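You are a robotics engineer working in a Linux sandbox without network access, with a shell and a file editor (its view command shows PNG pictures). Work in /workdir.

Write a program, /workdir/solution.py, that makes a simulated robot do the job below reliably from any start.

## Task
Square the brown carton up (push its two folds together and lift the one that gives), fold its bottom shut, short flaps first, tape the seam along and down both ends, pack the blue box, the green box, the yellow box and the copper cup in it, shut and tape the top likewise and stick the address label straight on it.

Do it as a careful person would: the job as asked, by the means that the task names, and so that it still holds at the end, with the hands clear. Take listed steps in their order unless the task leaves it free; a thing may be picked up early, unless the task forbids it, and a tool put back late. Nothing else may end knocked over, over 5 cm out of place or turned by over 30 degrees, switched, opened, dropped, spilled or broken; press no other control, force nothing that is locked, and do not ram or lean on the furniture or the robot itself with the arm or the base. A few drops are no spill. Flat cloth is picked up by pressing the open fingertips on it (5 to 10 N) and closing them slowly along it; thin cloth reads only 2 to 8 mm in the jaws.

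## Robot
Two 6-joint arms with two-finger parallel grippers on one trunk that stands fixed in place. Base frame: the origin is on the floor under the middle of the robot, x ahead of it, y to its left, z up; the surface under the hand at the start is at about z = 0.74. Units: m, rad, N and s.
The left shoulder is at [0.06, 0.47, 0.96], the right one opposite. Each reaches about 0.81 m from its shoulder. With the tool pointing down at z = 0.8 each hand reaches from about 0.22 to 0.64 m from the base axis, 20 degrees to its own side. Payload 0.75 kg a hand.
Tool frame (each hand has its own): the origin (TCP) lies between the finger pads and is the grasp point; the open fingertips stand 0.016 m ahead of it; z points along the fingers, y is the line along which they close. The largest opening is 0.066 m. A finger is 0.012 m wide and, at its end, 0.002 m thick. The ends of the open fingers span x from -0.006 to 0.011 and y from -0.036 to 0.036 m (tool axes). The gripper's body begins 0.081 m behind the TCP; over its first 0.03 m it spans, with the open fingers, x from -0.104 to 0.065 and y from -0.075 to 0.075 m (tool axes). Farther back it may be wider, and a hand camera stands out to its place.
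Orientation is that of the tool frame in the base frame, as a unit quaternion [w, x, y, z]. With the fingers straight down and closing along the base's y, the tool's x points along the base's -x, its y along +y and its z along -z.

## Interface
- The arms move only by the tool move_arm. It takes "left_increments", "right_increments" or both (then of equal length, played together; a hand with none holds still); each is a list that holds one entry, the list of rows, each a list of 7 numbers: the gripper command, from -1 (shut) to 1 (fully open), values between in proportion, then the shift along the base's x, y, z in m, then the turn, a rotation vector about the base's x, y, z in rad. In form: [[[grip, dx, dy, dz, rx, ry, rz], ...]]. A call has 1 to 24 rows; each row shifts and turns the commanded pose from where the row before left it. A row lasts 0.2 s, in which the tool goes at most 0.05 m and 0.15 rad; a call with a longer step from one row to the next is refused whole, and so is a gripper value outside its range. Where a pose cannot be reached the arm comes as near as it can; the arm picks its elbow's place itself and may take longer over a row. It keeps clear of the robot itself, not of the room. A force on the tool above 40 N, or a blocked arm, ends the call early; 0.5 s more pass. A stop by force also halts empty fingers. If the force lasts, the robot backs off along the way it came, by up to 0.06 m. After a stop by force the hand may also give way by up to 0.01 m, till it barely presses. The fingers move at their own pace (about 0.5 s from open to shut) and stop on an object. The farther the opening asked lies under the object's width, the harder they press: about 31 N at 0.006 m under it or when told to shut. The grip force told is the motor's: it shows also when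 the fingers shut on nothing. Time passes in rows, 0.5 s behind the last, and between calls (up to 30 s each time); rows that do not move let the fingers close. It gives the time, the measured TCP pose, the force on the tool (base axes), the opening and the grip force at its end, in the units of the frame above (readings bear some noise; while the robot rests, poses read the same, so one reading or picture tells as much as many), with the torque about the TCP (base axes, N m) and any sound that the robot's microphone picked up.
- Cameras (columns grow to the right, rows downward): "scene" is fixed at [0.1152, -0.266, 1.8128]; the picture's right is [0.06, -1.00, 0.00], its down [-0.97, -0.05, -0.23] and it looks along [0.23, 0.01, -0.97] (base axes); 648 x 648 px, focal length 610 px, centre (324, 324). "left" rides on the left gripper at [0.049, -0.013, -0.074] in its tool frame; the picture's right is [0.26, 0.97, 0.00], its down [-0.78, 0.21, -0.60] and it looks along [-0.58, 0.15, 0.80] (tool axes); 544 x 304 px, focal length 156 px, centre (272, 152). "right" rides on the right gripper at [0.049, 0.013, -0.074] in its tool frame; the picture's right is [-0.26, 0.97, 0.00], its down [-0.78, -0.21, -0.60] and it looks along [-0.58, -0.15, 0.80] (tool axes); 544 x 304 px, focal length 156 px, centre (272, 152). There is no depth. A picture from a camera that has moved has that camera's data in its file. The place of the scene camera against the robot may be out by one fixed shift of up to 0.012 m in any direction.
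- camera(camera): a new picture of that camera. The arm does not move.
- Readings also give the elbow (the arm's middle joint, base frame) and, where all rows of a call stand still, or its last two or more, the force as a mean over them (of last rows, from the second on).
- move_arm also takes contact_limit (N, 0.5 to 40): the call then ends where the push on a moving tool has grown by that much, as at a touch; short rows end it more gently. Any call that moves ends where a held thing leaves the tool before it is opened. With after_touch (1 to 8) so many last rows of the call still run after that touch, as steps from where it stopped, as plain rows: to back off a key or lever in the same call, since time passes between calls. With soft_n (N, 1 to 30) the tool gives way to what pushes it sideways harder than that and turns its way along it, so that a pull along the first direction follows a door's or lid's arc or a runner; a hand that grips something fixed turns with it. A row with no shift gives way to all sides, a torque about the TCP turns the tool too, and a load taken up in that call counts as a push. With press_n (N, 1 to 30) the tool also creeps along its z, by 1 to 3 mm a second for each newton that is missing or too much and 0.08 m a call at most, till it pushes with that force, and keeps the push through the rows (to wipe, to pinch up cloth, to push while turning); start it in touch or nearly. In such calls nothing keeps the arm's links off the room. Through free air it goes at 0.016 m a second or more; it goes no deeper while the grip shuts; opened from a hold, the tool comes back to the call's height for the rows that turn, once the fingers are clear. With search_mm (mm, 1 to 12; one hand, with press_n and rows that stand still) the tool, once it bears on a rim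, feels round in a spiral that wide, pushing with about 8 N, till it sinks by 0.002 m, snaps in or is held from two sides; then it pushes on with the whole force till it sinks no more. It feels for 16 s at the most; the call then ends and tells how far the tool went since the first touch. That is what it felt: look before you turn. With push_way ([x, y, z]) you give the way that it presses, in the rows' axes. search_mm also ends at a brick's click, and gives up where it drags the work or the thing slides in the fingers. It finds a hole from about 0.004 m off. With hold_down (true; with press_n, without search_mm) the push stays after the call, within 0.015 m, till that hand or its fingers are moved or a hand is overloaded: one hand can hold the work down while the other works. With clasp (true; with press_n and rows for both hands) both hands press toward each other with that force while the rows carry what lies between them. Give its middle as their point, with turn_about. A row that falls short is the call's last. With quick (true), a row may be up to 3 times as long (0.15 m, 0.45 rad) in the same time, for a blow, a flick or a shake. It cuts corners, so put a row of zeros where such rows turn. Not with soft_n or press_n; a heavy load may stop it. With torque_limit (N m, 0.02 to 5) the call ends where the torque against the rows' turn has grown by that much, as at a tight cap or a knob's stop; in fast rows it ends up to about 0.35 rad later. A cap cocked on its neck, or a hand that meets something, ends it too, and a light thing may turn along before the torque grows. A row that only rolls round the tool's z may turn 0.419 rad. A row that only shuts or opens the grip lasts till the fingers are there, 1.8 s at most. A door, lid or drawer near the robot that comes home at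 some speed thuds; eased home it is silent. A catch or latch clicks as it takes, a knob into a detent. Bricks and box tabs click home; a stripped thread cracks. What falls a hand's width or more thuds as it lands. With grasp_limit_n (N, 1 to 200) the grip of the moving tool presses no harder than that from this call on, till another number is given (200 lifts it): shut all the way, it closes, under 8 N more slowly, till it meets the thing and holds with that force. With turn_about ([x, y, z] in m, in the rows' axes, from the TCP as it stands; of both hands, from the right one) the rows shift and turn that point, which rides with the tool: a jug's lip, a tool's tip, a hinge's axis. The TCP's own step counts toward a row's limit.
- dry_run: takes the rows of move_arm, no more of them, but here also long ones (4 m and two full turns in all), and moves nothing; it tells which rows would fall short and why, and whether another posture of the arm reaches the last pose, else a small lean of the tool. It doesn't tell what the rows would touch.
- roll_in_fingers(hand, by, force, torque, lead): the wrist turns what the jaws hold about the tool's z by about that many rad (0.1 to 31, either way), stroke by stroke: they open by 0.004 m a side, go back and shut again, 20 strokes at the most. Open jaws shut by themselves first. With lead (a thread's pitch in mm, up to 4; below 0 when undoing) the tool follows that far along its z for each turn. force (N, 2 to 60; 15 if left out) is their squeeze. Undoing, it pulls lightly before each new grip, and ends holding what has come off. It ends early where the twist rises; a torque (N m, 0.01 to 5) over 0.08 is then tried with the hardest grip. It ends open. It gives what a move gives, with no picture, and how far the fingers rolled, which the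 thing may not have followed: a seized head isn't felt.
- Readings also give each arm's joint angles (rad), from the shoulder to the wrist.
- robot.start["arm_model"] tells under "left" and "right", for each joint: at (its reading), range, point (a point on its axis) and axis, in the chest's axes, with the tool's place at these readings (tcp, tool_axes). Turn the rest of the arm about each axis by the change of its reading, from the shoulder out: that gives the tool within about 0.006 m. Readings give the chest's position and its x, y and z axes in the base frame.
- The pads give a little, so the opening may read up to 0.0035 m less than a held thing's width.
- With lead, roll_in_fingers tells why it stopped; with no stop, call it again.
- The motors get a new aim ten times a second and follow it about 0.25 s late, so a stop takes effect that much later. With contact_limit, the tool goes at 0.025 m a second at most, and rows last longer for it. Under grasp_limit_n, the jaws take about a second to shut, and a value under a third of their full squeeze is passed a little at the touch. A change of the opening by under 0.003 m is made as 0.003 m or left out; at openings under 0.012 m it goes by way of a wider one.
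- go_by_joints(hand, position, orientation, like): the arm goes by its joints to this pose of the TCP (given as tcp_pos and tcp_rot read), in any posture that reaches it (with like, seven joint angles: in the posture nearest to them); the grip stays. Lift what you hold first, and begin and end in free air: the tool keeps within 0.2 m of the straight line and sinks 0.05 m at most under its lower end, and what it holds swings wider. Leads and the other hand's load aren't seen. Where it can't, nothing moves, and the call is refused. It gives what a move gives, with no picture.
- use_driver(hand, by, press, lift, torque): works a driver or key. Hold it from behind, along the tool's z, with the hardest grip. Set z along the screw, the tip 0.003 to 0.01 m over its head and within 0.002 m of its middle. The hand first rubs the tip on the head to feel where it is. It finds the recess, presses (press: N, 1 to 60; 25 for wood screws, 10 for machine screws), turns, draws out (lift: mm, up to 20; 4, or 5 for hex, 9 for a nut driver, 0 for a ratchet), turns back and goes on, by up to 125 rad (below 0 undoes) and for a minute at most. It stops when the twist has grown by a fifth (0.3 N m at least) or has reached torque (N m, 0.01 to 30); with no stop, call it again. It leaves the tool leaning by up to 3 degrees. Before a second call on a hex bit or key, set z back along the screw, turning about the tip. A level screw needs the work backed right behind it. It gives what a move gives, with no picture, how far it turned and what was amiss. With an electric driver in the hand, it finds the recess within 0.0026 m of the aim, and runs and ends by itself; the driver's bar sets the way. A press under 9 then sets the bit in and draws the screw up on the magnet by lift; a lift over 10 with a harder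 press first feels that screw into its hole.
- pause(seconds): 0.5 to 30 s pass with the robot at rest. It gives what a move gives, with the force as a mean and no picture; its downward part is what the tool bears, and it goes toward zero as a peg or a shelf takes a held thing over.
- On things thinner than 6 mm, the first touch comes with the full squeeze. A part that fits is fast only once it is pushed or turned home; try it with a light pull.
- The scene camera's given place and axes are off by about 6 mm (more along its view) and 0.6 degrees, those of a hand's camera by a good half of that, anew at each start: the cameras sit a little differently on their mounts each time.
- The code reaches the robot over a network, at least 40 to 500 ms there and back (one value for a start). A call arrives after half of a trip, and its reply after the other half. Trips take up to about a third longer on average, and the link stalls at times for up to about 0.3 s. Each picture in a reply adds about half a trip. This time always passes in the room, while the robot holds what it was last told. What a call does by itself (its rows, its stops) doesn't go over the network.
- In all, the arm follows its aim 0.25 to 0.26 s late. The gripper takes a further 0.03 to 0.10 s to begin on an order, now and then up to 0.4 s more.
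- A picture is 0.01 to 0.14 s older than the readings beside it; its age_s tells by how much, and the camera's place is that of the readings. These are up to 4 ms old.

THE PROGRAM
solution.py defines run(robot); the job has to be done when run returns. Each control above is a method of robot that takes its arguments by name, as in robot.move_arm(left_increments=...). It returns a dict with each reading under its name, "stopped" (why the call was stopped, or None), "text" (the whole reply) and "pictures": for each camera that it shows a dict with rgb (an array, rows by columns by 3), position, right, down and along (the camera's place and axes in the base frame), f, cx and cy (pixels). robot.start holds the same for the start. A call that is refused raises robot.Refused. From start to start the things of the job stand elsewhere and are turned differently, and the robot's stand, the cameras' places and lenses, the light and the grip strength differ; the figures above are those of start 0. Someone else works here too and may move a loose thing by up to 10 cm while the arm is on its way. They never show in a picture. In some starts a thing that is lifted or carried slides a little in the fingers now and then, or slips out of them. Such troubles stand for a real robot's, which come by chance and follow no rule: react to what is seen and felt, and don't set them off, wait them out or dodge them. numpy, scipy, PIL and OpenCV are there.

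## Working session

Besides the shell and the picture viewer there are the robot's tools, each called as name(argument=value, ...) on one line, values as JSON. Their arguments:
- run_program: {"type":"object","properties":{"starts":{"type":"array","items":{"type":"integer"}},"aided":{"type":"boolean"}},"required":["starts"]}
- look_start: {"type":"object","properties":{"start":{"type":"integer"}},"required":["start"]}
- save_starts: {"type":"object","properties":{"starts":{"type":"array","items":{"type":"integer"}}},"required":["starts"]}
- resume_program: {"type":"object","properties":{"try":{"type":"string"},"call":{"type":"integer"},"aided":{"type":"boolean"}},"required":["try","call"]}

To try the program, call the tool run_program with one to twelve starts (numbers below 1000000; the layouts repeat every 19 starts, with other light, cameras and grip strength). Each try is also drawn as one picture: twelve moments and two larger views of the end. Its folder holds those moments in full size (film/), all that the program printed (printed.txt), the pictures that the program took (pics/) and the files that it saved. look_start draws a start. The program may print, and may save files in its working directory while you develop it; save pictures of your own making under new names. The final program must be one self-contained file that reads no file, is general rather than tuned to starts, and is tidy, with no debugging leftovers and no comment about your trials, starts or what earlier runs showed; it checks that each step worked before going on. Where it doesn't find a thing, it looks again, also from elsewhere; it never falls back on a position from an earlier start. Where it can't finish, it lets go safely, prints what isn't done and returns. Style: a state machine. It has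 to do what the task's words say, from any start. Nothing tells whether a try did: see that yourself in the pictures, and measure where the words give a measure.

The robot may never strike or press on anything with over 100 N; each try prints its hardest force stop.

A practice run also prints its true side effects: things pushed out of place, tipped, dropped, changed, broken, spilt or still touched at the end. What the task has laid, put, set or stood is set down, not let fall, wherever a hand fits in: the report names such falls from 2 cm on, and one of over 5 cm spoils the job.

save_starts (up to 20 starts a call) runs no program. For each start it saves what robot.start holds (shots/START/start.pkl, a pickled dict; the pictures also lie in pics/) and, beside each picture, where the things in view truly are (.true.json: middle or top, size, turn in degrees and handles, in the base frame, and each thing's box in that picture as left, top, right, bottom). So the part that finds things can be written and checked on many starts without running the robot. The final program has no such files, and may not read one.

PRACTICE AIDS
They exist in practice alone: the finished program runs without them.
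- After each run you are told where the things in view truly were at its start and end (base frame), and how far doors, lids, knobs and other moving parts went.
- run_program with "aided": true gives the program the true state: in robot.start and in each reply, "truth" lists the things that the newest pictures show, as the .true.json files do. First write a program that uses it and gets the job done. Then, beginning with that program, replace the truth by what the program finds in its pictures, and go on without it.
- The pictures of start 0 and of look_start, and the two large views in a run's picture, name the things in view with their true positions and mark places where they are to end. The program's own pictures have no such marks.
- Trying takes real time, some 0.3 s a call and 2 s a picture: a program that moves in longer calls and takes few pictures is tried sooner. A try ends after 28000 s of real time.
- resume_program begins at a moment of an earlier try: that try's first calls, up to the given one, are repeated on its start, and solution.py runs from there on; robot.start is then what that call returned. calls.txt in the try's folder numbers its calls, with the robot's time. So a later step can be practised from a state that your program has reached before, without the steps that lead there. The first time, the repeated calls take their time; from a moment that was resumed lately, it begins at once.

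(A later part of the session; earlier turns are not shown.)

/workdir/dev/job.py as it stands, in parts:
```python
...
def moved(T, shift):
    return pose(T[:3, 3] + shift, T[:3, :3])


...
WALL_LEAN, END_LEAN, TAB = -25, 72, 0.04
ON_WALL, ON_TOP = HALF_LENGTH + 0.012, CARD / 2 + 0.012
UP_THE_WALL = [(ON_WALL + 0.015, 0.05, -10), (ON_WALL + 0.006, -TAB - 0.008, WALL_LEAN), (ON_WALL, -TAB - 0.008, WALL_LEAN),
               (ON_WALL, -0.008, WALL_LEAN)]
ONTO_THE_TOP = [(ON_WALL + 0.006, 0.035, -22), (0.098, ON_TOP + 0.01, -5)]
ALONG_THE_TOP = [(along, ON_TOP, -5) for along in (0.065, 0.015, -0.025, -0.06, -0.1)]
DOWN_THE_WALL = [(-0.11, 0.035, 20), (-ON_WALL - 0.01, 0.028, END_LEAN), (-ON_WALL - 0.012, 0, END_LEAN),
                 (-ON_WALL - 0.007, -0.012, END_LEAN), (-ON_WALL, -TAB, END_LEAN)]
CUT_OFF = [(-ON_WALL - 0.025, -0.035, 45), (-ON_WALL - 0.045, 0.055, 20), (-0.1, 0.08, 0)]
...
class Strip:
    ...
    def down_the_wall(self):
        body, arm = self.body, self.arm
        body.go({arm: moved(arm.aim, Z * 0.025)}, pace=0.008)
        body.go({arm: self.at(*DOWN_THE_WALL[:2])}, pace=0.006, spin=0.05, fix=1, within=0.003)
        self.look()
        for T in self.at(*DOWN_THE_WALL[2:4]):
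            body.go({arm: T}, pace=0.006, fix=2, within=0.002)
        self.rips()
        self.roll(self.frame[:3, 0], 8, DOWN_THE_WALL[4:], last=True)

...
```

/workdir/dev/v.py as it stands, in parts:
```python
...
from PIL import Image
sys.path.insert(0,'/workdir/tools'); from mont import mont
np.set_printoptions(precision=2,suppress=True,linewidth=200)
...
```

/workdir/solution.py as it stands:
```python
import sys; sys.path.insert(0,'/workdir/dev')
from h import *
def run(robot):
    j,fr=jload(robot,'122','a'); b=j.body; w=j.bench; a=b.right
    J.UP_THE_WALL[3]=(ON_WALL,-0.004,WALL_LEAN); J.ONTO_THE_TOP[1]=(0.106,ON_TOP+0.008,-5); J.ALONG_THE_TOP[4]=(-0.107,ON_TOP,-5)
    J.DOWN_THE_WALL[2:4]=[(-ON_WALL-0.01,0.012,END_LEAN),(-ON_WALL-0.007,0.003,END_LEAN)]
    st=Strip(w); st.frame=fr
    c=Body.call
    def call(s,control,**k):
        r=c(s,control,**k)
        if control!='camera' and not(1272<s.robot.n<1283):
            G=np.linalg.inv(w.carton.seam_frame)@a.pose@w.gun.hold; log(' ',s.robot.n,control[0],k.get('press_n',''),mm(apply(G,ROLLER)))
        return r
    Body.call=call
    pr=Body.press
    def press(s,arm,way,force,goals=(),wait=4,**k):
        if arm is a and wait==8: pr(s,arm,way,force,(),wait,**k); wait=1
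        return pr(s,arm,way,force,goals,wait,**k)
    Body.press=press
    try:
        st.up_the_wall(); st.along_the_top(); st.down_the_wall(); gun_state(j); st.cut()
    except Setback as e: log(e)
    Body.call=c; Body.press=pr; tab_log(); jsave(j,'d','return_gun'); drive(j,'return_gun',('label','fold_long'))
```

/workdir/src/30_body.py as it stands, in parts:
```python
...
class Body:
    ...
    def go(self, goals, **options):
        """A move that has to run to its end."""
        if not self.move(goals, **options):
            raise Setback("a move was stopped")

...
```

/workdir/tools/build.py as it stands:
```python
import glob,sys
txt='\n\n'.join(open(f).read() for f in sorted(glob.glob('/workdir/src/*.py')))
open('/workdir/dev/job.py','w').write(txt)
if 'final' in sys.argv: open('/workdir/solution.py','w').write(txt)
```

```bash
cd /workdir && cat src/90_job.py && cat dev/h.py
```

```text
# ---------------------------------------------------------------- the job

STEPS = ["square the carton", "fold and tape the bottom", "pack the carton", "fold and tape the top", "stick the label on"]
MOST_VISITS, MOST_SETBACKS = 24, 25


class Job:
    """The state machine. Each state looks, does what is still missing and names the next state."""

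    def __init__(self, robot):
        self.body = Body(robot)
        self.bench = Bench(self.body)
        self.strips = self.steps_done = 0

    def run(self):
        state, visits, setbacks = "survey", Counter(), 0
        while state != "done":
            visits[state, self.steps_done] += 1
            if visits[state, self.steps_done] > MOST_VISITS or setbacks > MOST_SETBACKS:
                return self.give_up()
            try:
                state = getattr(self, state)()
            except Setback as setback:
                print(f"{state}: {setback}")
                setbacks += 1
                state = self.recover(state)
        print("The carton is packed, taped and labelled.")

    def survey(self):
        self.bench.survey()
        return "square"

    def square(self):
        bench, carton = self.bench, self.bench.carton
        bench.refresh()
        if deg(carton.angle) > 85:
            self.steps_done = 1
            return "fold_short"
        plan = squaring_place(bench, bench.solids(carton, *bench.items))
        if plan is None:
            raise Setback("there is no room to square the carton")
        room = squaring_room(bench, plan)
        if store_one(bench, items_in(bench, room + [WORK_AREA]), room + [WORK_AREA]):
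            return "square"
        if any(draw_nearer(bench, item) for item in bench.items if not within_reach(bench, item)):
            return "square"
        if items_in(bench, room):
            plan = squaring_place(bench, bench.solids(carton))
        if plan is None:
            clear_one(bench, room)
        elif plan.place is carton.T:
            raise_walls(bench, plan)
        elif not slide(bench, self.body.right, carton, plan.place):
            raise Setback("the carton cannot be drawn to its place")
        return "square"

    def labelling_worth(self, carton, solids):
        shut = carton.as_if()
        shut.set_flaps(shut.short, SQUARE)
        shut.set_flaps(shut.long, SQUARE)
        return 0.3 + least_score(plan_label(self.body.left, self.bench.feeder, shut, solids))

    def sealing_worth(self, carton, solids):
        score = least_score(plan_long_flaps(self.body, carton, solids).values())
        if score > 0:
            score = min(score, least_score(plan_taping(self.body, carton, solids).values()))
        if score > 0 and carton.rigid:
            score = min(score, max(self.labelling_worth(carton, solids), 0.3))
        return score

    def folding_worth(self, carton, solids):
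        score = least_score(plan_short_flaps(self.body, carton, solids).values())
        return score if score < 0.5 else min(score, 0.5 + max(self.sealing_worth(carton, solids), 0) / 2)

    def fold_short(self):
        bench, carton = self.bench, self.bench.carton
        bench.refresh()
        if not bring(bench, UPRIGHT if carton.rigid else BOTTOM_UP, (-90, -80, -70, -54, -48, -42), self.folding_worth):
            return "fold_short"
        fold_short_flaps(bench, plan_short_flaps(self.body, carton, bench.solids(carton, *bench.items)))
        return "fold_long"

    def fold_long(self):
        bench, carton = self.bench, self.bench.carton
        bench.refresh()
        if not bring(bench, UPRIGHT if carton.rigid else BOTTOM_UP, range(-54, -29, 4), self.sealing_worth):
            return "fold_long"
        fold_long_flaps(bench, plan_long_flaps(self.body, carton, bench.solids(carton, *bench.items)))
        self.strips = 0
        return "fetch_gun"

    def check_flaps(self):
        """Long flaps that have hardly been bent were jammed by the short ones."""
        self.bench.park()
        self.bench.fit_flaps()
        return "fold_long" if self.bench.carton.least_bend > rad(22) else "fold_short"

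    def fetch_gun(self):
        take_gun(self.bench)
        return "tape"

    def tape(self):
        self.strips += 1
        set_swing(self.bench)
        strip = Strip(self.bench)
        strip.look()
        strip.up_the_wall()
        strip.along_the_top()
        strip.down_the_wall()
        strip.cut()
        return "return_gun"

    def return_gun(self):
        self.bench.park(self.body.left)
        lay_gun(self.bench)
        return "check_tape"

    def check_tape(self):
        bench, carton = self.bench, self.bench.carton
        bench.park()
        bench.fit_flaps()
        if not seam_is_taped(bench.refresh(), carton) or min(tab_length(bench, arm) for arm in self.body.arms) < 0.03:
            return "fold_long"
        self.steps_done += 1
        if carton.rigid:
            return "label"
        carton.rigid = True
        return "pack"

    def packing_worth(self, carton, solids):
        if carton.T[1, 3] > PACKING_LEFTMOST:
            return -np.inf
        return least_score(plan_packing(self.body.right, item, carton, solids) for item in make_items())

    def pack(self):
        bench = self.bench
        view = bench.refresh()
        if bench.carton.way == UPRIGHT and is_packed(bench, view, bench.items[0]):
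            bench.items.pop(0)
        if not bench.items:
            self.steps_done = 3
            return "fold_short"
        if bring(bench, UPRIGHT, range(-30, 11, 8), self.packing_worth):
            pack(bench, bench.items[0])
        return "pack"

    def label(self):
        bench, carton = self.bench, self.bench.carton
        bench.refresh()
        if not bring(bench, UPRIGHT, range(-60, -29, 10), self.labelling_worth):
            return "label"
        taking, laying = plan_label(self.body.left, bench.feeder, carton, bench.solids(carton))
        take_label(bench, taking)
        lay_label(bench, laying)
        return "press_label"

    def press_label(self):
        bench = self.bench
        view = bench.refresh()
        bench.label.T = label_place(bench.carton)
        if not bench.refine(bench.label, view):
            return "label"
        press_label(bench)
        return "finish"

    def finish(self):
        bench, gun = self.bench, self.bench.gun
        bench.refresh()
        if np.linalg.norm((gun.T - gun.home)[:3, 3]) < 0.035 and abs(wrap(bearing(gun.T[:3, 0]) - bearing(gun.home[:3, 0]))) < rad(22):
            return "done"
        take_gun(bench)
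        lay_gun(bench)
        return "finish"

    def recover(self, state):
        """Free the hands after a setback, and name the state to go on with."""
        body, bench = self.body, self.bench
        with_gun = bench.gun.T is None and bench.gun.home is not None and holds_gun(body.right)
        if with_gun and state in ("fetch_gun", "tape") and self.strips < 3:
            body.back_off(body.right)
            return "tape"
        if bench.gun.T is None and not with_gun:
            bench.gun.T = bench.gun.home
        for arm in body.arms:
            with contextlib.suppress(Setback):
                let_go(bench, arm, keep=with_gun and arm is body.right)
        if with_gun and state != "finish":
            return "return_gun"
        if with_gun:
            with contextlib.suppress(Setback):
                lay_gun(bench)
        return {"fold_long": "check_flaps", "fetch_gun": "check_flaps", "tape": "check_flaps",
                "return_gun": "check_tape", "label": "press_label"}.get(state, state)

    def give_up(self):
        with contextlib.suppress(Setback):
            if self.recover("return_gun") == "return_gun":
                self.return_gun()
            self.bench.park()
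        print("Not done:", "; ".join(STEPS[self.steps_done:]))


def run(robot):
    Job(robot).run()
from job import *
import job as J, pickle, time
from PIL import Image
np.set_printoptions(precision=4,suppress=True,linewidth=200)
LOG=open('log.txt','w')
def log(*a): print(*a,file=LOG,flush=True)
def mm(v): return ','.join(f'{x*1000:.0f}' for x in np.ravel(v))
def ff(v): return ','.join(f'{x:.0f}' for x in v)
class Spy:
    def __init__(s,robot,n=0): s.r=robot; s.n=n; s.truth={}; s.start=robot.start; s.Refused=robot.Refused; s.take(robot.start)
    def take(s,r):
        for t in r.get('truth') or []: s.truth[t['name']]=t
    def __getattr__(s,name):
        def f(**k):
            try: r=getattr(s.r,name)(**k)
            except s.Refused as e: log('  refused',s.n,name,str(e)[:90]); raise
            s.n+=1; s.take(r); s.last=r
            if r.get('stopped') or 'out of reach' in r['text']: log('  !',s.n,name,(r.get('stopped') or '')[:90],[l[:170] for l in r['text'].split('\n') if 'out of reach' in l])
            if 'heard' in r['text']: log('   ',s.n,[l for l in r['text'].split('\n') if 'heard' in l])
            return r
        return f
def shot(b,name=None,cam='scene'):
    b.robot.truth={k:v for k,v in b.robot.truth.items() if not k.startswith('brown')}
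    r=b.call('camera',camera=cam); P=r['pictures'][cam]
    if name: Image.fromarray(P['rgb']).save(f'p_{name}.png'); pickle.dump(dict(P=P,truth=r.get('truth'),q={a.side:a.read_joints for a in b.arms},w={a.side:a.width for a in b.arms}),open(f'p_{name}.pkl','wb'))
    return P
def cent(b,tag=''):
    log(b.robot.n,tag,' '.join(f"{''.join(w[0] if w!='back' else 'k' for w in n.split()[2:]) or 'c'}({mm(t['centre'])})"+(f"={t['now']:.0f}" if 'now' in t else f"y{t['yaw']:.0f}t{t['tilt']}") for n,t in sorted(b.robot.truth.items()) if 'carton' in n and 'centre' in t))
def things(b,tag=''):
    log(b.robot.n,tag,' '.join(f"{n.split()[0]}({mm(t['centre'])})y{t['yaw']:.0f}t{t['tilt']}" for n,t in sorted(b.robot.truth.items()) if n.split()[0] in('blue','green','yellow','copper','address')))
def st(b,a,tag=''): log(b.robot.n,tag,a.side[0],'p',mm(a.pose[:3,3]),'e',mm(a.pose[:3,3]-a.aim[:3,3]),'lead',mm(a.lead[:3]),'F',ff(a.force),'w',mm([a.width]))
def ck(b,name,**extra):
    r=b.robot; b.robot=None; pickle.dump((b,r.n,r.truth,extra),open(f'ck_{name}.pkl','wb')); b.robot=r; log('CK',name,r.n)
def load(robot,f):
    b,n,truth,extra=pickle.load(open('/workdir/runs/'+f,'rb')); b.robot=Spy(robot,n); b.robot.truth=truth; return b,extra
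def tbox(b,*names):
    return [(planar(*t['centre'][:2],rad(t['yaw']),t['centre'][2]),np.array(t['size'])/2) for n,t in b.robot.truth.items() if n in names]
ITEMS=('blue box','green box','yellow box','copper cup')
def true_carton(b,T):
    """shift/turn the expected pose T onto the truth (front wall or other walls)"""
    Tt=b.robot.truth; W={k:vec(*Tt['brown carton '+k+' wall']['centre']) for k in('left','right','back') if 'brown carton '+k+' wall' in Tt}
    if 'brown carton' in Tt: W['front']=vec(*Tt['brown carton']['centre']); yaw=rad(Tt['brown carton']['yaw'])
    else: yaw=bearing(W['right']-W['left'])
    T=planar(0,0,wrap(yaw-bearing(T[:3,0]),math.pi),0)@T; out=[]
    for k,c in W.items():
        offs=[s*T[:3,0]*.112 for s in(1,-1)] if k in('left','right') else [s*T[:3,1]*.0765 for s in(1,-1)]
        out.append([c-o for o in offs])
    best=min(itertools.product(*out),key=lambda cs:np.std(cs,0).sum()); T[:3,3]=np.mean(best,0); return T
def trace(b,fn):
    """call fn after every Body.move"""
    m=Body.move
    def move(s,*a,**k):
        r=m(s,*a,**k); fn(); return r
    Body.move=move; return lambda:setattr(Body,'move',m)
FURNITURE=[ROBOT_PLATE]
def terr(w):
    Tt=w.body.robot.truth; out=[]
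    for t in w.known():
        n={'carton':'brown carton','tape gun':'red tape gun'}.get(t.name,t.name)
        if n not in Tt: continue
        T=t.T@t.wall(True,-1) if t is w.carton else t.T@pose(X*.0965) if n=='leaflet' else t.T
        out.append(f"{t.name[:4]}({mm(T[:2,3]-Tt[n]['centre'][:2])};{deg(wrap(bearing(t.T[:3,0])-rad(Tt[n]['yaw']+(90 if n in('label feeder','leaflet') else 0)),math.pi)):.0f})")
    return ' '.join(out)
def save(w,name,**extra):
    b=w.body; r=b.robot; b.robot=None; pickle.dump((w,r.n,r.truth,extra),open(f'ck_{name}.pkl','wb')); b.robot=r; log('CK',name,r.n)
def restore(robot,f):
    w,n,truth,extra=pickle.load(open('/workdir/runs/'+f,'rb')); w.body.robot=Spy(robot,n); w.body.robot.truth=truth; return w,extra
def overlay(w,view,name,things=None,scale=2):
    from v import draw
    Image.fromarray(draw(view,things or w.known(),scale)).save(f'p_{name}.png')

import traceback
def jsave(j,name,state):
    b=j.body; r=b.robot; b.robot=None; pickle.dump((j,r.n,r.truth,state),open(f'ck_{name}.pkl','wb')); b.robot=r
def jload(robot,run,n):
    import glob
    j,n,truth,state=pickle.load(open(glob.glob(f'/workdir/runs/{run}*/ck_{n}.pkl')[0],'rb')); j.body.robot=Spy(robot,n); j.body.robot.truth=truth; patch(j); return j,state
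def status(j):
    w=j.bench; C=w.carton; Tt=j.body.robot.truth
    if C.T is None: return ''
    a=[t['now'] for n,t in Tt.items() if n.startswith('brown') and n.endswith('wall') and 'now' in t]
    fl=lambda d:','.join(f'{deg(v):.0f}' for v in d.values())
    tf=' '.join(''.join(x[0] if x!='back' else 'k' for x in n.split()[2:4])+f"{t['now']:.0f}" for n,t in sorted(Tt.items()) if n.startswith('brown') and n.endswith('flap') and abs(t.get('now',0))>4)
    return f"C({mm(C.T[:2,3])}) y{deg(bearing(C.T[:3,0])):.0f} r{deg(math.atan2(C.T[2,1],C.T[2,2])):.0f} a{deg(C.angle):.0f}/{a and round(a[0])} s{fl(C.short)} l{fl(C.long)} [{tf}] err {terr(w).split()[0]}"
def drive(j,state,until,limit=14,setbacks=3,pics=False):
    w=j.bench; ref=Bench.refresh
    def refresh(s,*a,**k):
        try: v=ref(s,*a,**k)
        finally: log('   ',j.body.robot.n,'seen',status(j))
        if pics: overlay(w,v,str(j.body.robot.n))
        return v
    Bench.refresh=refresh; lk=Bench.look; last=[]
    def look(s,*a,**k):
        v=lk(s,*a,**k); last[:]=last[-1:]+[(v,{t.name:t.T for t in s.all},copy.deepcopy(vars(s.carton)))]; return v
    Bench.look=look
    for k in range(limit):
        n=j.body.robot.n; jsave(j,n,state)
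        if state in until or not state: break
        log(n,state); t0=time.process_time()
        try: state=getattr(j,state)()
        except Setback as e:
            log('  SETBACK',j.body.robot.n,e,[f.name for f in traceback.extract_tb(e.__traceback__)][1:]); jsave(j,f'sb{j.body.robot.n}',last); last and overlay(w,last[-1][0],f'sv{j.body.robot.n}',scale=1); shot(j.body,f'sb{j.body.robot.n}'); setbacks-=1
            if setbacks<=0: break
            try: state=j.recover(state)
            except Setback as e: log('  recover failed',e)
        except Exception: log(traceback.format_exc()[-900:]); break
    n=j.body.robot.n; jsave(j,n,state); log(n,'END',state,terr(w)); Bench.refresh=ref; Bench.look=lk
def walls(b,tag=''):
    T=b.robot.truth; out=[]
    for n,k in(('brown carton','f'),('brown carton left wall','l'),('brown carton right wall','r'),('brown carton back wall','k')):
        if n in T: out.append(f"{k}({mm(T[n]['centre'])})"+(f"={T[n]['now']:.0f}" if 'now' in T[n] else f"y{T[n]['yaw']:.0f}t{T[n]['tilt']}"))
    log(b.robot.n,tag,' '.join(out))
def watch_log():
    wg=J.watch_gun
    def watch(bench,*g):
        h=wg(bench,*g); a=bench.body.right; t=bench.body.robot.truth.get('red tape gun'); T=a.pose@h; G=np.linalg.inv(bench.carton.seam_frame)@T
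        log('   gun',bench.body.robot.n,'swing %.0f'%deg(swing_of(h)),'rv',ff(deg(turn_of(h[:3,:3]@gun_in_hand(swing_of(h))[:3,:3].T))),'roller',mm(apply(G,ROLLER)),'err',mm(T[:3,3]-t['centre']) if t else None,'w',mm([a.width]))
        return h
    J.watch_gun=watch

def patch(j):
    for k,v in dict(strips=0,steps_done=1).items(): vars(j).setdefault(k,v)
    for a in j.body.arms: vars(a).setdefault('held',None)
    vars(j.bench).setdefault('label',Thing("label",2*LABEL_HALF,WHITE))

def tab_log():
    ts=J.tape_shows
    def shows(view,carton,line):
        r=ts(view,carton,line); k=len([f for f in __import__('os').listdir('.') if f.startswith('p_tab')]); log('   tape',k,view.camera.name,''.join('#' if x else '.' for x in r))
        if view.camera.arm:
            P=np.array([[(line[0][0],a,-d) for a in np.arange(-.08,.08,.001)] for d in np.arange(-.01,.11,.001)])
            im=(sample(view.rgb,view.project(apply(carton.seam_frame,P)))*330).clip(0,255).astype(np.uint8); im[10::10,:6]=255; Image.fromarray(im).save(f'p_tab{k}.png')
        return r
    J.tape_shows=shows

def acts_log():
    import os
    def wrapf(n):
        f=getattr(J,n)
        def g(bench,*a,**k):
            log('  >',bench.body.robot.n,n,*[getattr(x,'name',None) or x.side for x in a if isinstance(x,(Arm,Thing,Carton))]); return f(bench,*a,**k)
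        setattr(J,n,g)
    for n in 'slide raise_walls pinch_and_lead clasp_and_lead take'.split(): wrapf(n)
def full(robot,run=None,n=None,until=('done',),setbacks=6,limit=120):
    t=time.time(); acts_log(); watch_log(); tab_log()
    j,s=jload(robot,run,n) if run else (Job(Spy(robot)),'survey')
    drive(j,s,until,limit,setbacks); shot(j.body,'end'); things(j.body); log('real %.0f s'%(time.time()-t))

def flap_trace(j,pics=(),cam='scene'):
    w=j.bench; b=j.body; F=np.linalg.inv(w.carton.seam_frame); k=[0]
    def fn():
        T=b.robot.truth; e='bottom' if w.carton.upper_end==BOTTOM else 'top'; o='top' if e=='bottom' else 'bottom'
        fl=lambda e:' '.join(f"{T[n]['now']:.0f}" if n in T else '-' for x in('front','back','left','right') for n in[f'brown carton {x} {e} flap'])
        c=T['brown carton']; log(' ',k[0],b.robot.n,'L',mm(apply(F,b.left.tip)),'R',mm(apply(F,b.right.tip)),'|',fl(e),'|',fl(o),'| c',mm(apply(F,vec(*c['centre']))),'y%.0f t%s'%(c['yaw'],c['tilt']))
        if k[0] in pics: shot(b,f'k{k[0]}',cam)
        k[0]+=1
    return trace(b,fn),fn

def arm_trace(j,arms=None):
    b=j.body; k=[0]
    def fn():
        c=b.robot.truth.get('brown carton',{})
        log(k[0],b.robot.n,*[f"{a.side[0]} e{mm(a.pose[:3,3]-a.aim[:3,3])} ld{mm(a.lead[:3])} F{ff(a.force)} |" for a in arms or b.arms],mm(c.get('centre',0)),c.get('yaw'),c.get('tilt')); k[0]+=1
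    return trace(b,fn),fn

def gun_state(j,tag=''):
    w=j.bench; a=j.body.right; w.glance(); h=J.watch_gun(w); G=np.linalg.inv(w.carton.seam_frame)@a.pose@h; d=G[:3,0]
    log(j.body.robot.n,tag,'roller',mm(apply(G,ROLLER)),'lean %.0f'%deg(math.atan2(d[0],-d[2])),'sw %.0f'%deg(swing_of(h)),'F',ff(w.carton.seam_frame[:3,:3].T@a.force),'C',mm(w.carton.T[:2,3]),'%.0f'%deg(bearing(w.carton.T[:3,0])))
```

```bash
cd /workdir && cat > /tmp/e.py <<'EOF'
import sys; sys.path.insert(0,'/workdir/tools'); from sub import *
sub('65','''               (ON_WALL, -0.008, WALL_LEAN)]''','''               (ON_WALL, -0.004, WALL_LEAN)]''',
'(0.098, ON_TOP + 0.01, -5)]','(0.106, ON_TOP + 0.008, -5)]',
'-0.06, -0.1)]','-0.06, -0.107)]',
'''(-ON_WALL - 0.012, 0, END_LEAN),
                 (-ON_WALL - 0.007, -0.012, END_LEAN)''','''(-ON_WALL - 0.01, 0.012, END_LEAN),
                 (-ON_WALL - 0.007, 0.003, END_LEAN)''',
'body.go({arm: moved(arm.aim, Z * 0.025)}, pace=0.008)','body.go({arm: moved(arm.aim, Z * 0.035)}, pace=0.008)')
EOF
python3 /tmp/e.py; python3 tools/build.py final; cat tools/vall; cat src/20_arm.py src/30_body.py
```

```text
#!/bin/bash
# vall seed layouts...
seed=$1; shift; export OMP_NUM_THREADS=1 OPENBLAS_NUM_THREADS=1
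printf '%s\n' "$@" | xargs -P2 -n1 timeout 500 /workdir/tools/py /workdir/dev/virtual.py $seed | sort -n
# ---------------------------------------------------------------- arms

SIDES = ("left", "right")
FINGERTIP = vec(0.003, 0, 0.016)
FULL_OPENING = 0.066
JOINT_LOW = vec(-3.054, -1.815, 0.035, -3.054, -1.8326, -3.054)
JOINT_HIGH = vec(3.054, 1.2217, 3.1067, 3.054, 2.199, 3.054)
ELBOW, FOREARM, HAND_LENGTH = vec(0.0596, 0, 0.3), 0.3, 0.2
UPPER_ARM, ELBOW_SET = math.hypot(ELBOW[0], ELBOW[2]), math.atan2(ELBOW[0], ELBOW[2])

# The hand as balls (x, y, z, radius) in the tool frame; a finger's y counts from its pad.
FINGER_BALLS = np.array([
    (0, .002, .013, .003), (.007, .002, .013, .003), (-.002, .005, 0, .005), (.009, .005, 0, .005),
    (-.008, .011, -.02, .008), (.012, .011, -.02, .008), (-.014, .017, -.045, .011), (.017, .017, -.045, .011),
    (-.009, .017, -.065, .011), (.009, .017, -.065, .011)])
BODY_BALLS = np.array(
    [(x, y, -.086, .013) for x in (-.009, .009) for y in (-.064, -.042, -.02, 0, .02, .042, .064)]
    + [(.025, y, -.097, .006) for y in (-.07, -.035, .035, .07)]
    + [(-.1, y, -.111, .014) for y in (-.01, .01)] + [(-.079, y, -.122, .015) for y in (-.01, .01)]
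    + [(-.012, 0, -.115, .026), (-.05, 0, -.124, .014), (0, 0, -.15, .033), (0, 0, -.19, .035)])
FINGER_COUNT = 2 * len(FINGER_BALLS)
NO_LOAD = np.zeros((0, 4))
Choice = namedtuple("Choice", "score index poses joints")


def best_of(choices):
    return max(filter(None, choices), key=lambda choice: choice.score, default=None)


def least_score(choices):
    return min(choice.score if choice else -np.inf for choice in choices)


def about(axis, angles):
    """Rotations about the y (1) or z (2) axis."""
    R = np.zeros(np.shape(angles) + (3, 3))
    i, j = (axis + 1) % 3, (axis + 2) % 3
    R[..., axis, axis] = 1
    R[..., i, i] = R[..., j, j] = np.cos(angles)
    R[..., j, i] = np.sin(angles)
    R[..., i, j] = -np.sin(angles)
    return R


class Arm:
    """Kinematics, shape and command state of one arm. Poses are true ones, unless they are called read or told."""

    def __init__(self, side):
        self.side = side
        self.sign = 1 if side == "right" else -1
        self.base = self.read_base = pose((0.06, -0.47 * self.sign, 0.96))
        self.offsets = np.zeros(6)
        self.opening = FULL_OPENING
        self.load, self.held = NO_LOAD, None
        self.read_joints = self.read_pose = self.told = self.aim = None
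        self.lead = np.zeros(6)
        self.width = self.force = self.moment = None

    @property
    def shoulder(self):
        return self.base[:3, 3]

    def chain(self, q):
        """Tool pose and elbow for joint angles (..., 6)."""
        q = np.asarray(q)
        upper = self.base[:3, :3] @ about(2, self.sign * q[..., 0]) @ about(1, q[..., 1])
        fore = upper @ about(1, q[..., 2])
        elbow = self.shoulder + upper @ ELBOW
        T = np.zeros(q.shape[:-1] + (4, 4))
        T[..., :3, :3] = fore @ about(2, self.sign * q[..., 3]) @ about(1, q[..., 4]) @ about(2, self.sign * q[..., 5])
        T[..., :3, 3] = elbow + FOREARM * fore[..., 2] + HAND_LENGTH * T[..., :3, 2]
        T[..., 3, 3] = 1
        return T, elbow

    def forward(self, q):
        return self.chain(q)[0]

    def reading(self, read_joints):
        """The tool pose as the robot reckons it."""
        return self.read_base @ np.linalg.inv(self.base) @ self.forward(read_joints)

    def inverse(self, T, flipped):
        """Joint angles for poses (..., 4, 4) with the wrist bent one way or the other, and the reach to spare."""
        T = np.linalg.inv(self.base) @ T
        wrist = T[..., :3, 3] - HAND_LENGTH * T[..., :3, 2]
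        reach = np.linalg.norm(wrist, axis=-1)
        bend = np.arccos(np.clip((reach ** 2 - UPPER_ARM ** 2 - FOREARM ** 2) / (2 * UPPER_ARM * FOREARM), -1, 1))
        swing = np.arctan2(wrist[..., 1], wrist[..., 0])
        pitch = (np.arctan2(np.hypot(wrist[..., 0], wrist[..., 1]), wrist[..., 2]) - ELBOW_SET
                 - np.arctan2(FOREARM * np.sin(bend), UPPER_ARM + FOREARM * np.cos(bend)))
        M = np.swapaxes(about(2, swing) @ about(1, pitch + bend + ELBOW_SET), -1, -2) @ T[..., :3, :3]
        s = -1 if flipped else 1
        q = np.stack([self.sign * swing, pitch, bend + ELBOW_SET,
                      self.sign * np.arctan2(s * M[..., 1, 2], s * M[..., 0, 2]),
                      s * np.arccos(np.clip(M[..., 2, 2], -1, 1)),
                      self.sign * np.arctan2(s * M[..., 2, 1], -s * M[..., 2, 0])], -1)
        return q, UPPER_ARM + FOREARM - reach

    def follow(self, poses, flipped):
        """Joint paths for pose paths (..., n, 4, 4), and how much room (rad) each keeps to the arm's limits."""
        q, spare = self.inverse(poses, flipped)
        q = np.unwrap(q, axis=-2)
        read = q - self.offsets
        room = np.minimum(np.minimum(read - JOINT_LOW, JOINT_HIGH - read).min(-1), np.abs(read[..., 4]) - 0.15)
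        return q, np.minimum(room, np.minimum(spare - 0.012, 0.45 - spare) * 10).min(-1)

    @property
    def joints(self):
        return self.read_joints + self.offsets

    @property
    def flipped(self):
        return self.read_joints[4] < 0

    def true_pose(self, read_joints, read_pose):
        return self.forward(read_joints + self.offsets) @ np.linalg.inv(self.reading(read_joints)) @ read_pose

    @property
    def pose(self):
        return self.true_pose(self.read_joints, self.read_pose)

    @property
    def tip(self):
        return apply(self.pose, FINGERTIP)

    def as_read(self, poses):
        """The poses to tell the robot so that the tool truly gets to these."""
        q, _ = self.inverse(poses, self.flipped)
        return self.reading(q - self.offsets) @ np.linalg.inv(self.forward(q)) @ poses

    def hand_balls(self, opening=None):
        half = (self.opening if opening is None else opening) / 2
        finger = FINGER_BALLS + vec(0, half, 0, 0)
        camera = [(.052, .013 * self.sign, -.082, .013), (.032, .008 * self.sign, -.085, .006)]
        return np.vstack([finger, finger * vec(1, -1, 1, 1), BODY_BALLS, camera])

    def balls(self, q, opening=None, load=NO_LOAD):
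        """Centres (..., n, 3) and radii (n) of the balls that make up hand, load and links; the fingers come first."""
        T, elbow = self.chain(q)
        hand = np.vstack([self.hand_balls(opening), load])
        centres = hand[:, :3] @ np.swapaxes(T[..., :3, :3], -1, -2) + T[..., None, :3, 3]
        wrist = T[..., :3, 3] - HAND_LENGTH * T[..., :3, 2]
        links = [wrist + (elbow - wrist) * part for part in np.linspace(0.1, 1, 7)]
        links += [elbow + (self.shoulder - elbow) * part for part in (0.25, 0.5)]
        radii = np.concatenate([hand[:, 3], np.linspace(0.036, 0.055, 7), [0.06, 0.06]])
        return np.concatenate([centres, np.stack(links, -2)], -2), radii

    def clearance(self, q, solids, opening=None, load=NO_LOAD):
        """Least distance between the arm at joint angles (..., 6) and the solids or the table; fingers may come closer."""
        centres, radii = self.balls(q, opening, load)
        height = centres[..., 2] - TABLE
        height[..., :FINGER_COUNT] += 0.012
        return (np.minimum(solids.distance(centres), height) - radii).min(-1)

    def boxes(self, q=None, load=None):
        """Boxes round the hand and its links, for the other arm to keep clear of."""
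        T, elbow = self.chain(self.joints if q is None else q)
        wrist = T[:3, 3] - HAND_LENGTH * T[:3, 2]
        half = self.opening / 2
        parts = [(pose((.003, 0, -.003)), (.013, half + .012, .019)), (pose((0, 0, -.048)), (.027, half + .027, .027)),
                 (pose((.005, 0, -.086)), (.026, .075, .014)), (pose((.045, .013 * self.sign, -.082)), (.02, .012, .012)),
                 (pose((-.07, 0, -.117)), (.045, .022, .022)), (pose((0, 0, -.16)), (.033, .033, .06))]
        parts += [(pose(ball[:3]), 0.8 * ball[3] * np.ones(3)) for ball in (self.load if load is None else load)]
        links = [(pose((a + b) / 2, axes(b - a, x=Z + 0.01 * X)), (.04, .05, np.linalg.norm(b - a) / 2 + .02))
                 for a, b in ((wrist, elbow), (elbow, self.shoulder))]
        return placed(T, parts) + links

    def rate(self, paths, solids, opening=None, ways=(False, True), load=NO_LOAD):
        """For pose paths (m, n, 4, 4): scores up to 1 by room in the joints and clearance, and the joint paths."""
        scores, joints = np.full(len(paths), -np.inf), np.zeros(paths.shape[:2] + (6,))
        turned = np.arccos(np.clip(((paths[:, 1:, :3, :3] * paths[:, :-1, :3, :3]).sum((2, 3)) - 1) / 2, -1, 1))
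        for flipped in ways:
            q, room = self.follow(paths, flipped)
            smooth = (np.abs(np.diff(q, axis=1)).max(2) - turned).max(1, initial=0) < 0.6
            able = np.flatnonzero((room > 0.08) & smooth)
            gap = self.clearance(q[able], solids, opening, load).min(1)
            score = np.where(gap > 0.004, np.minimum(np.minimum(room[able] / 0.3, gap / 0.018), 1), -np.inf)
            better = score > scores[able]
            scores[able[better]], joints[able[better]] = score[better], q[able[better]]
        return scores, joints

    def choose(self, paths, costs, solids, opening=None, ways=(False, True), load=NO_LOAD):
        """The path with the best score less cost; None if none will do."""
        if not len(paths):
            return None
        paths = np.array(paths)
        scores, joints = self.rate(paths, solids, opening, ways, load)
        i = np.argmax(scores - costs)
        return Choice((scores - costs)[i], i, paths[i], joints[i]) if np.isfinite((scores - costs)[i]) else None

    def hand_gap(self, poses, solids, opening=None):
        """Least distance between the solids and the hand, its fingers' ends left out, at poses (..., 4, 4)."""
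        hand = self.hand_balls(opening)
        hand = hand[hand[:, 2] < -0.03]
        centres = hand[:, :3] @ np.swapaxes(poses[..., :3, :3], -1, -2) + poses[..., None, :3, 3]
        return (solids.distance(centres) - hand[:, 3]).min(-1)

    def route(self, goal, solids):
        """Joint waypoints from here to the goal that keep clear of the solids, or None."""
        start = self.joints
        ends = np.minimum(self.clearance(np.array([start, goal]), solids, load=self.load) - 0.002, 0.025)

        def free(a, b):
            q = np.linspace(a, b, 2 + int(np.abs(b - a).max() / 0.04))
            away = [np.linalg.norm(self.forward(q)[:, :3, 3] - self.forward(end)[:3, 3], axis=1) for end in (start, goal)]
            need = np.minimum(np.minimum(ends[0] + 0.15 * away[0], ends[1] + 0.15 * away[1]), 0.025)
            return (self.clearance(q, solids, load=self.load) >= need).all()

        def raised(q, height):
            return q - vec(0, height / 0.45, 0, 0, 0, 0)

        options = [[goal]] + [[raised(start, a), raised(goal, b), goal]
                              for a, b in ((.08, .08), (.2, .08), (.08, .2), (.2, .2), (.35, .35))]
        chance = np.random.default_rng(0)
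        for _ in range(150):
            one, two = (raised(start + (goal - start) * part, chance.uniform(0, 0.3)) + chance.normal(0, 0.25, 6)
                        for part in (chance.uniform(0, 0.4), chance.uniform(0.6, 1)))
            options.append([one, two, goal])
        for option in options:
            option = [np.clip(q, JOINT_LOW + 0.12, JOINT_HIGH - 0.12) for q in option[:-1]] + [goal]
            if start[4] * goal[4] > 0 and any(q[4] * np.sign(goal[4]) < 0.2 for q in option[:-1]):
                continue
            if all(free(a, b) for a, b in zip([start] + option, option)):
                return option
        return None
# ---------------------------------------------------------------- motion

# An arm that pushes harder than this is not corrected any further that way.
HARD_PUSH = 24


class Setback(Exception):
    """A step did not go as planned; the state machine looks again and retries."""


class Body:
    """Moves the two arms and corrects for their sag by the readings."""

    def __init__(self, robot):
        self.robot = robot
        self.left, self.right = Arm("left"), Arm("right")
        self.arms = (self.left, self.right)
        self.heard = []
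        self.note(robot.start)
        self.rebase(*self.arms)

    def note(self, reply):
        for arm in self.arms:
            if arm.side + "_tcp_pos" not in reply:
                continue
            w, x, y, z = reply[arm.side + "_tcp_rot"]
            arm.read_pose = pose(reply[arm.side + "_tcp_pos"], Rotation.from_quat([x, y, z, w]).as_matrix())
            arm.read_joints = np.delete(np.array(reply[arm.side + "_joint angles"], float), 2)
            arm.width = reply[arm.side + "_grip_width"]
            arm.force = np.array(reply[arm.side + "_wrist_force"])
            arm.moment = np.array(reply[arm.side + "_moment"])
        for line in reply.get("text", "").splitlines():
            if line.startswith("heard"):
                self.heard += re.findall(r"\w+", line)[1:]

    def call(self, control, **arguments):
        try:
            reply = getattr(self.robot, control)(**arguments)
        except self.robot.Refused as refusal:
            raise Setback(f"the robot refused: {refusal}") from refusal
        self.note(reply)
        return reply

    def other(self, arm):
        return self.right if arm is self.left else self.left

    @staticmethod
    def rebase(*arms):
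        """Take the measured pose as the one that was asked for."""
        for arm in arms:
            arm.told, arm.aim, arm.lead = arm.read_pose, arm.pose, np.zeros(6)

    @staticmethod
    def row(arm, shift=np.zeros(3), spin=np.zeros(3)):
        return [float(value) for value in (2 * arm.opening / FULL_OPENING - 1, *shift, *spin)]

    def play(self, tracks, **options):
        """Lead the arms through equally many poses each. False if the robot ended it early."""
        rows = {}
        for arm, poses in tracks.items():
            told = arm.as_read(poses)
            told[:, :3, 3] += arm.lead[:3]
            told[:, :3, :3] = turn(arm.lead[3:]) @ told[:, :3, :3]
            before = np.concatenate([[arm.told], told[:-1]])
            rows[arm] = np.hstack([told[:, :3, 3] - before[:, :3, 3],
                                   turn_of(told[:, :3, :3] @ np.swapaxes(before[:, :3, :3], 1, 2))])
            arm.told, arm.aim = told[-1], poses[-1]
        parts = np.ceil(np.max([np.maximum(np.linalg.norm(r[:, :3], axis=1) / 0.048, np.linalg.norm(r[:, 3:], axis=1) / 0.145)
                                for r in rows.values()], 0) + 1e-9).astype(int)
        rows = {arm: np.repeat(r / parts[:, None], parts, 0) for arm, r in rows.items()}
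        for first in range(0, parts.sum(), 24):
            reply = self.call("move_arm", **options, **{
                arm.side + "_increments": [[self.row(arm, r[:3], r[3:]) for r in all_rows[first:first + 24]]]
                for arm, all_rows in rows.items()})
            if reply["stopped"] or "out of reach" in reply["text"]:
                self.rebase(*tracks)
                return False
        return True

    def move(self, goals, pace=0.02, spin=0.1, fix=0, within=0.001, loose=None, **options):
        """Move arms together through their waypoints, then correct them up to fix times, but not along loose."""
        paths = {arm: [arm.aim] + (list(goal) if isinstance(goal, list) else [goal]) for arm, goal in goals.items()}
        legs = range(len(next(iter(paths.values()))) - 1)
        counts = [max(steps(path[i], path[i + 1], pace, spin) for path in paths.values()) for i in legs]
        tracks = {arm: np.concatenate([between(path[i], path[i + 1], counts[i]) for i in legs])
                  for arm, path in paths.items()}
        if not self.play(tracks, **options):
            return False
        for _ in range(fix):
            off = []
            for arm in goals:
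                shift, angle = arm.aim[:3, 3] - arm.pose[:3, 3], turn_of(arm.aim[:3, :3] @ arm.pose[:3, :3].T)
                if loose is not None:
                    shift -= loose * (shift @ loose)
                if np.linalg.norm(arm.force) > HARD_PUSH:
                    shift -= unit(arm.force) * min(shift @ unit(arm.force), 0)
                if np.linalg.norm(shift) > within or np.linalg.norm(angle) > 0.02:
                    arm.lead = arm.lead + np.r_[shift, angle * (np.linalg.norm(angle) > 0.012)]
                    arm.lead[:3] *= min(1, 0.045 / np.linalg.norm(arm.lead[:3]).clip(1e-9))
                    off.append(arm)
            if off and not self.play({arm: arm.aim[None] for arm in off}):
                return False
        return True

    def go(self, goals, **options):
        """A move that has to run to its end."""
        if not self.move(goals, **options):
            raise Setback("a move was stopped")

    def shift(self, shifts, **options):
        return self.move({arm: moved(arm.aim, shift) for arm, shift in shifts.items()}, **options)

    def grip(self, arm, opening, **options):
        arm.opening = opening
        self.play({arm: np.tile(arm.aim, (3, 1, 1))}, **options)

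    def press(self, arm, way, force, goals=(), wait=4, pace=0.003, **options):
        """Push along way with a steady force, for wait rows at rest and then on, across way, through the goals."""
        goals = [moved(goal, way * ((arm.aim - goal)[:3, 3] @ way)) for goal in goals]
        poses = np.concatenate([np.tile(arm.aim, (wait, 1, 1)), densify([arm.aim, *goals], pace, 0.04)[1:]])
        done = self.play({arm: poses}, press_n=force, push_way=[float(value) for value in way], **options)
        self.rebase(arm)
        return done

    def back_off(self, arm):
        """Draw the hand up and out of whatever it has met."""
        self.rebase(arm)
        self.shift({arm: Z * 0.02 - arm.aim[:3, 2] * 0.005}, pace=0.01)
        self.shift({arm: Z * 0.06 - flat(arm.aim[:3, 2]) * 0.02}, fix=1, within=0.005)

    def reach(self, arm, choice, opening, solids):
        """Go through free air to the first pose of a chosen path."""
        self.grip(arm, opening)
        self.travel(arm, choice.joints[0], solids)
        self.go({arm: choice.poses[0]}, fix=1, within=0.003)

    def travel(self, arm, goal, solids, gently=False):
        """Go through free air to the joint angles goal. Gently, the wrist has to stay bent the same way."""
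        route = arm.route(goal, solids + self.other(arm).boxes())
        if route is None:
            raise Setback(f"no free way for the {arm.side} arm")
        for a, b in zip([arm.joints] + route, route):
            if gently:
                self.go({arm: list(arm.forward(np.linspace(a, b, 2 + int(np.abs(b - a).max() / 0.07))[1:]))}, pace=0.03)
                continue
            tool = arm.forward(np.linspace(a, b, 9))[:, :3, 3]
            bow = np.linalg.norm(tool - np.linspace(tool[0], tool[-1], 9), axis=1).max()
            went = [self.go_by_joints(arm, q) for q in np.linspace(a, b, 2 + int(math.sqrt(bow / 0.02)))[1:]]
            if not went[-1]:
                raise Setback(f"the {arm.side} arm refused a move")

    def go_by_joints(self, arm, q):
        """False if the robot refuses."""
        read = q - arm.offsets
        T = arm.reading(read)
        try:
            reply = self.call("go_by_joints", hand=arm.side, position=T[:3, 3].tolist(),
                              orientation=np.roll(Rotation.from_matrix(T[:3, :3]).as_quat(), 1).tolist(),
                              like=np.insert(read, 2, 0).tolist())
        except Setback:
            return False
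        arm.told, arm.aim, arm.lead = T, arm.forward(q), np.zeros(6)
        if reply["stopped"]:
            self.rebase(arm)
            raise Setback(f"the {arm.side} arm was stopped on its way")
        return True
```

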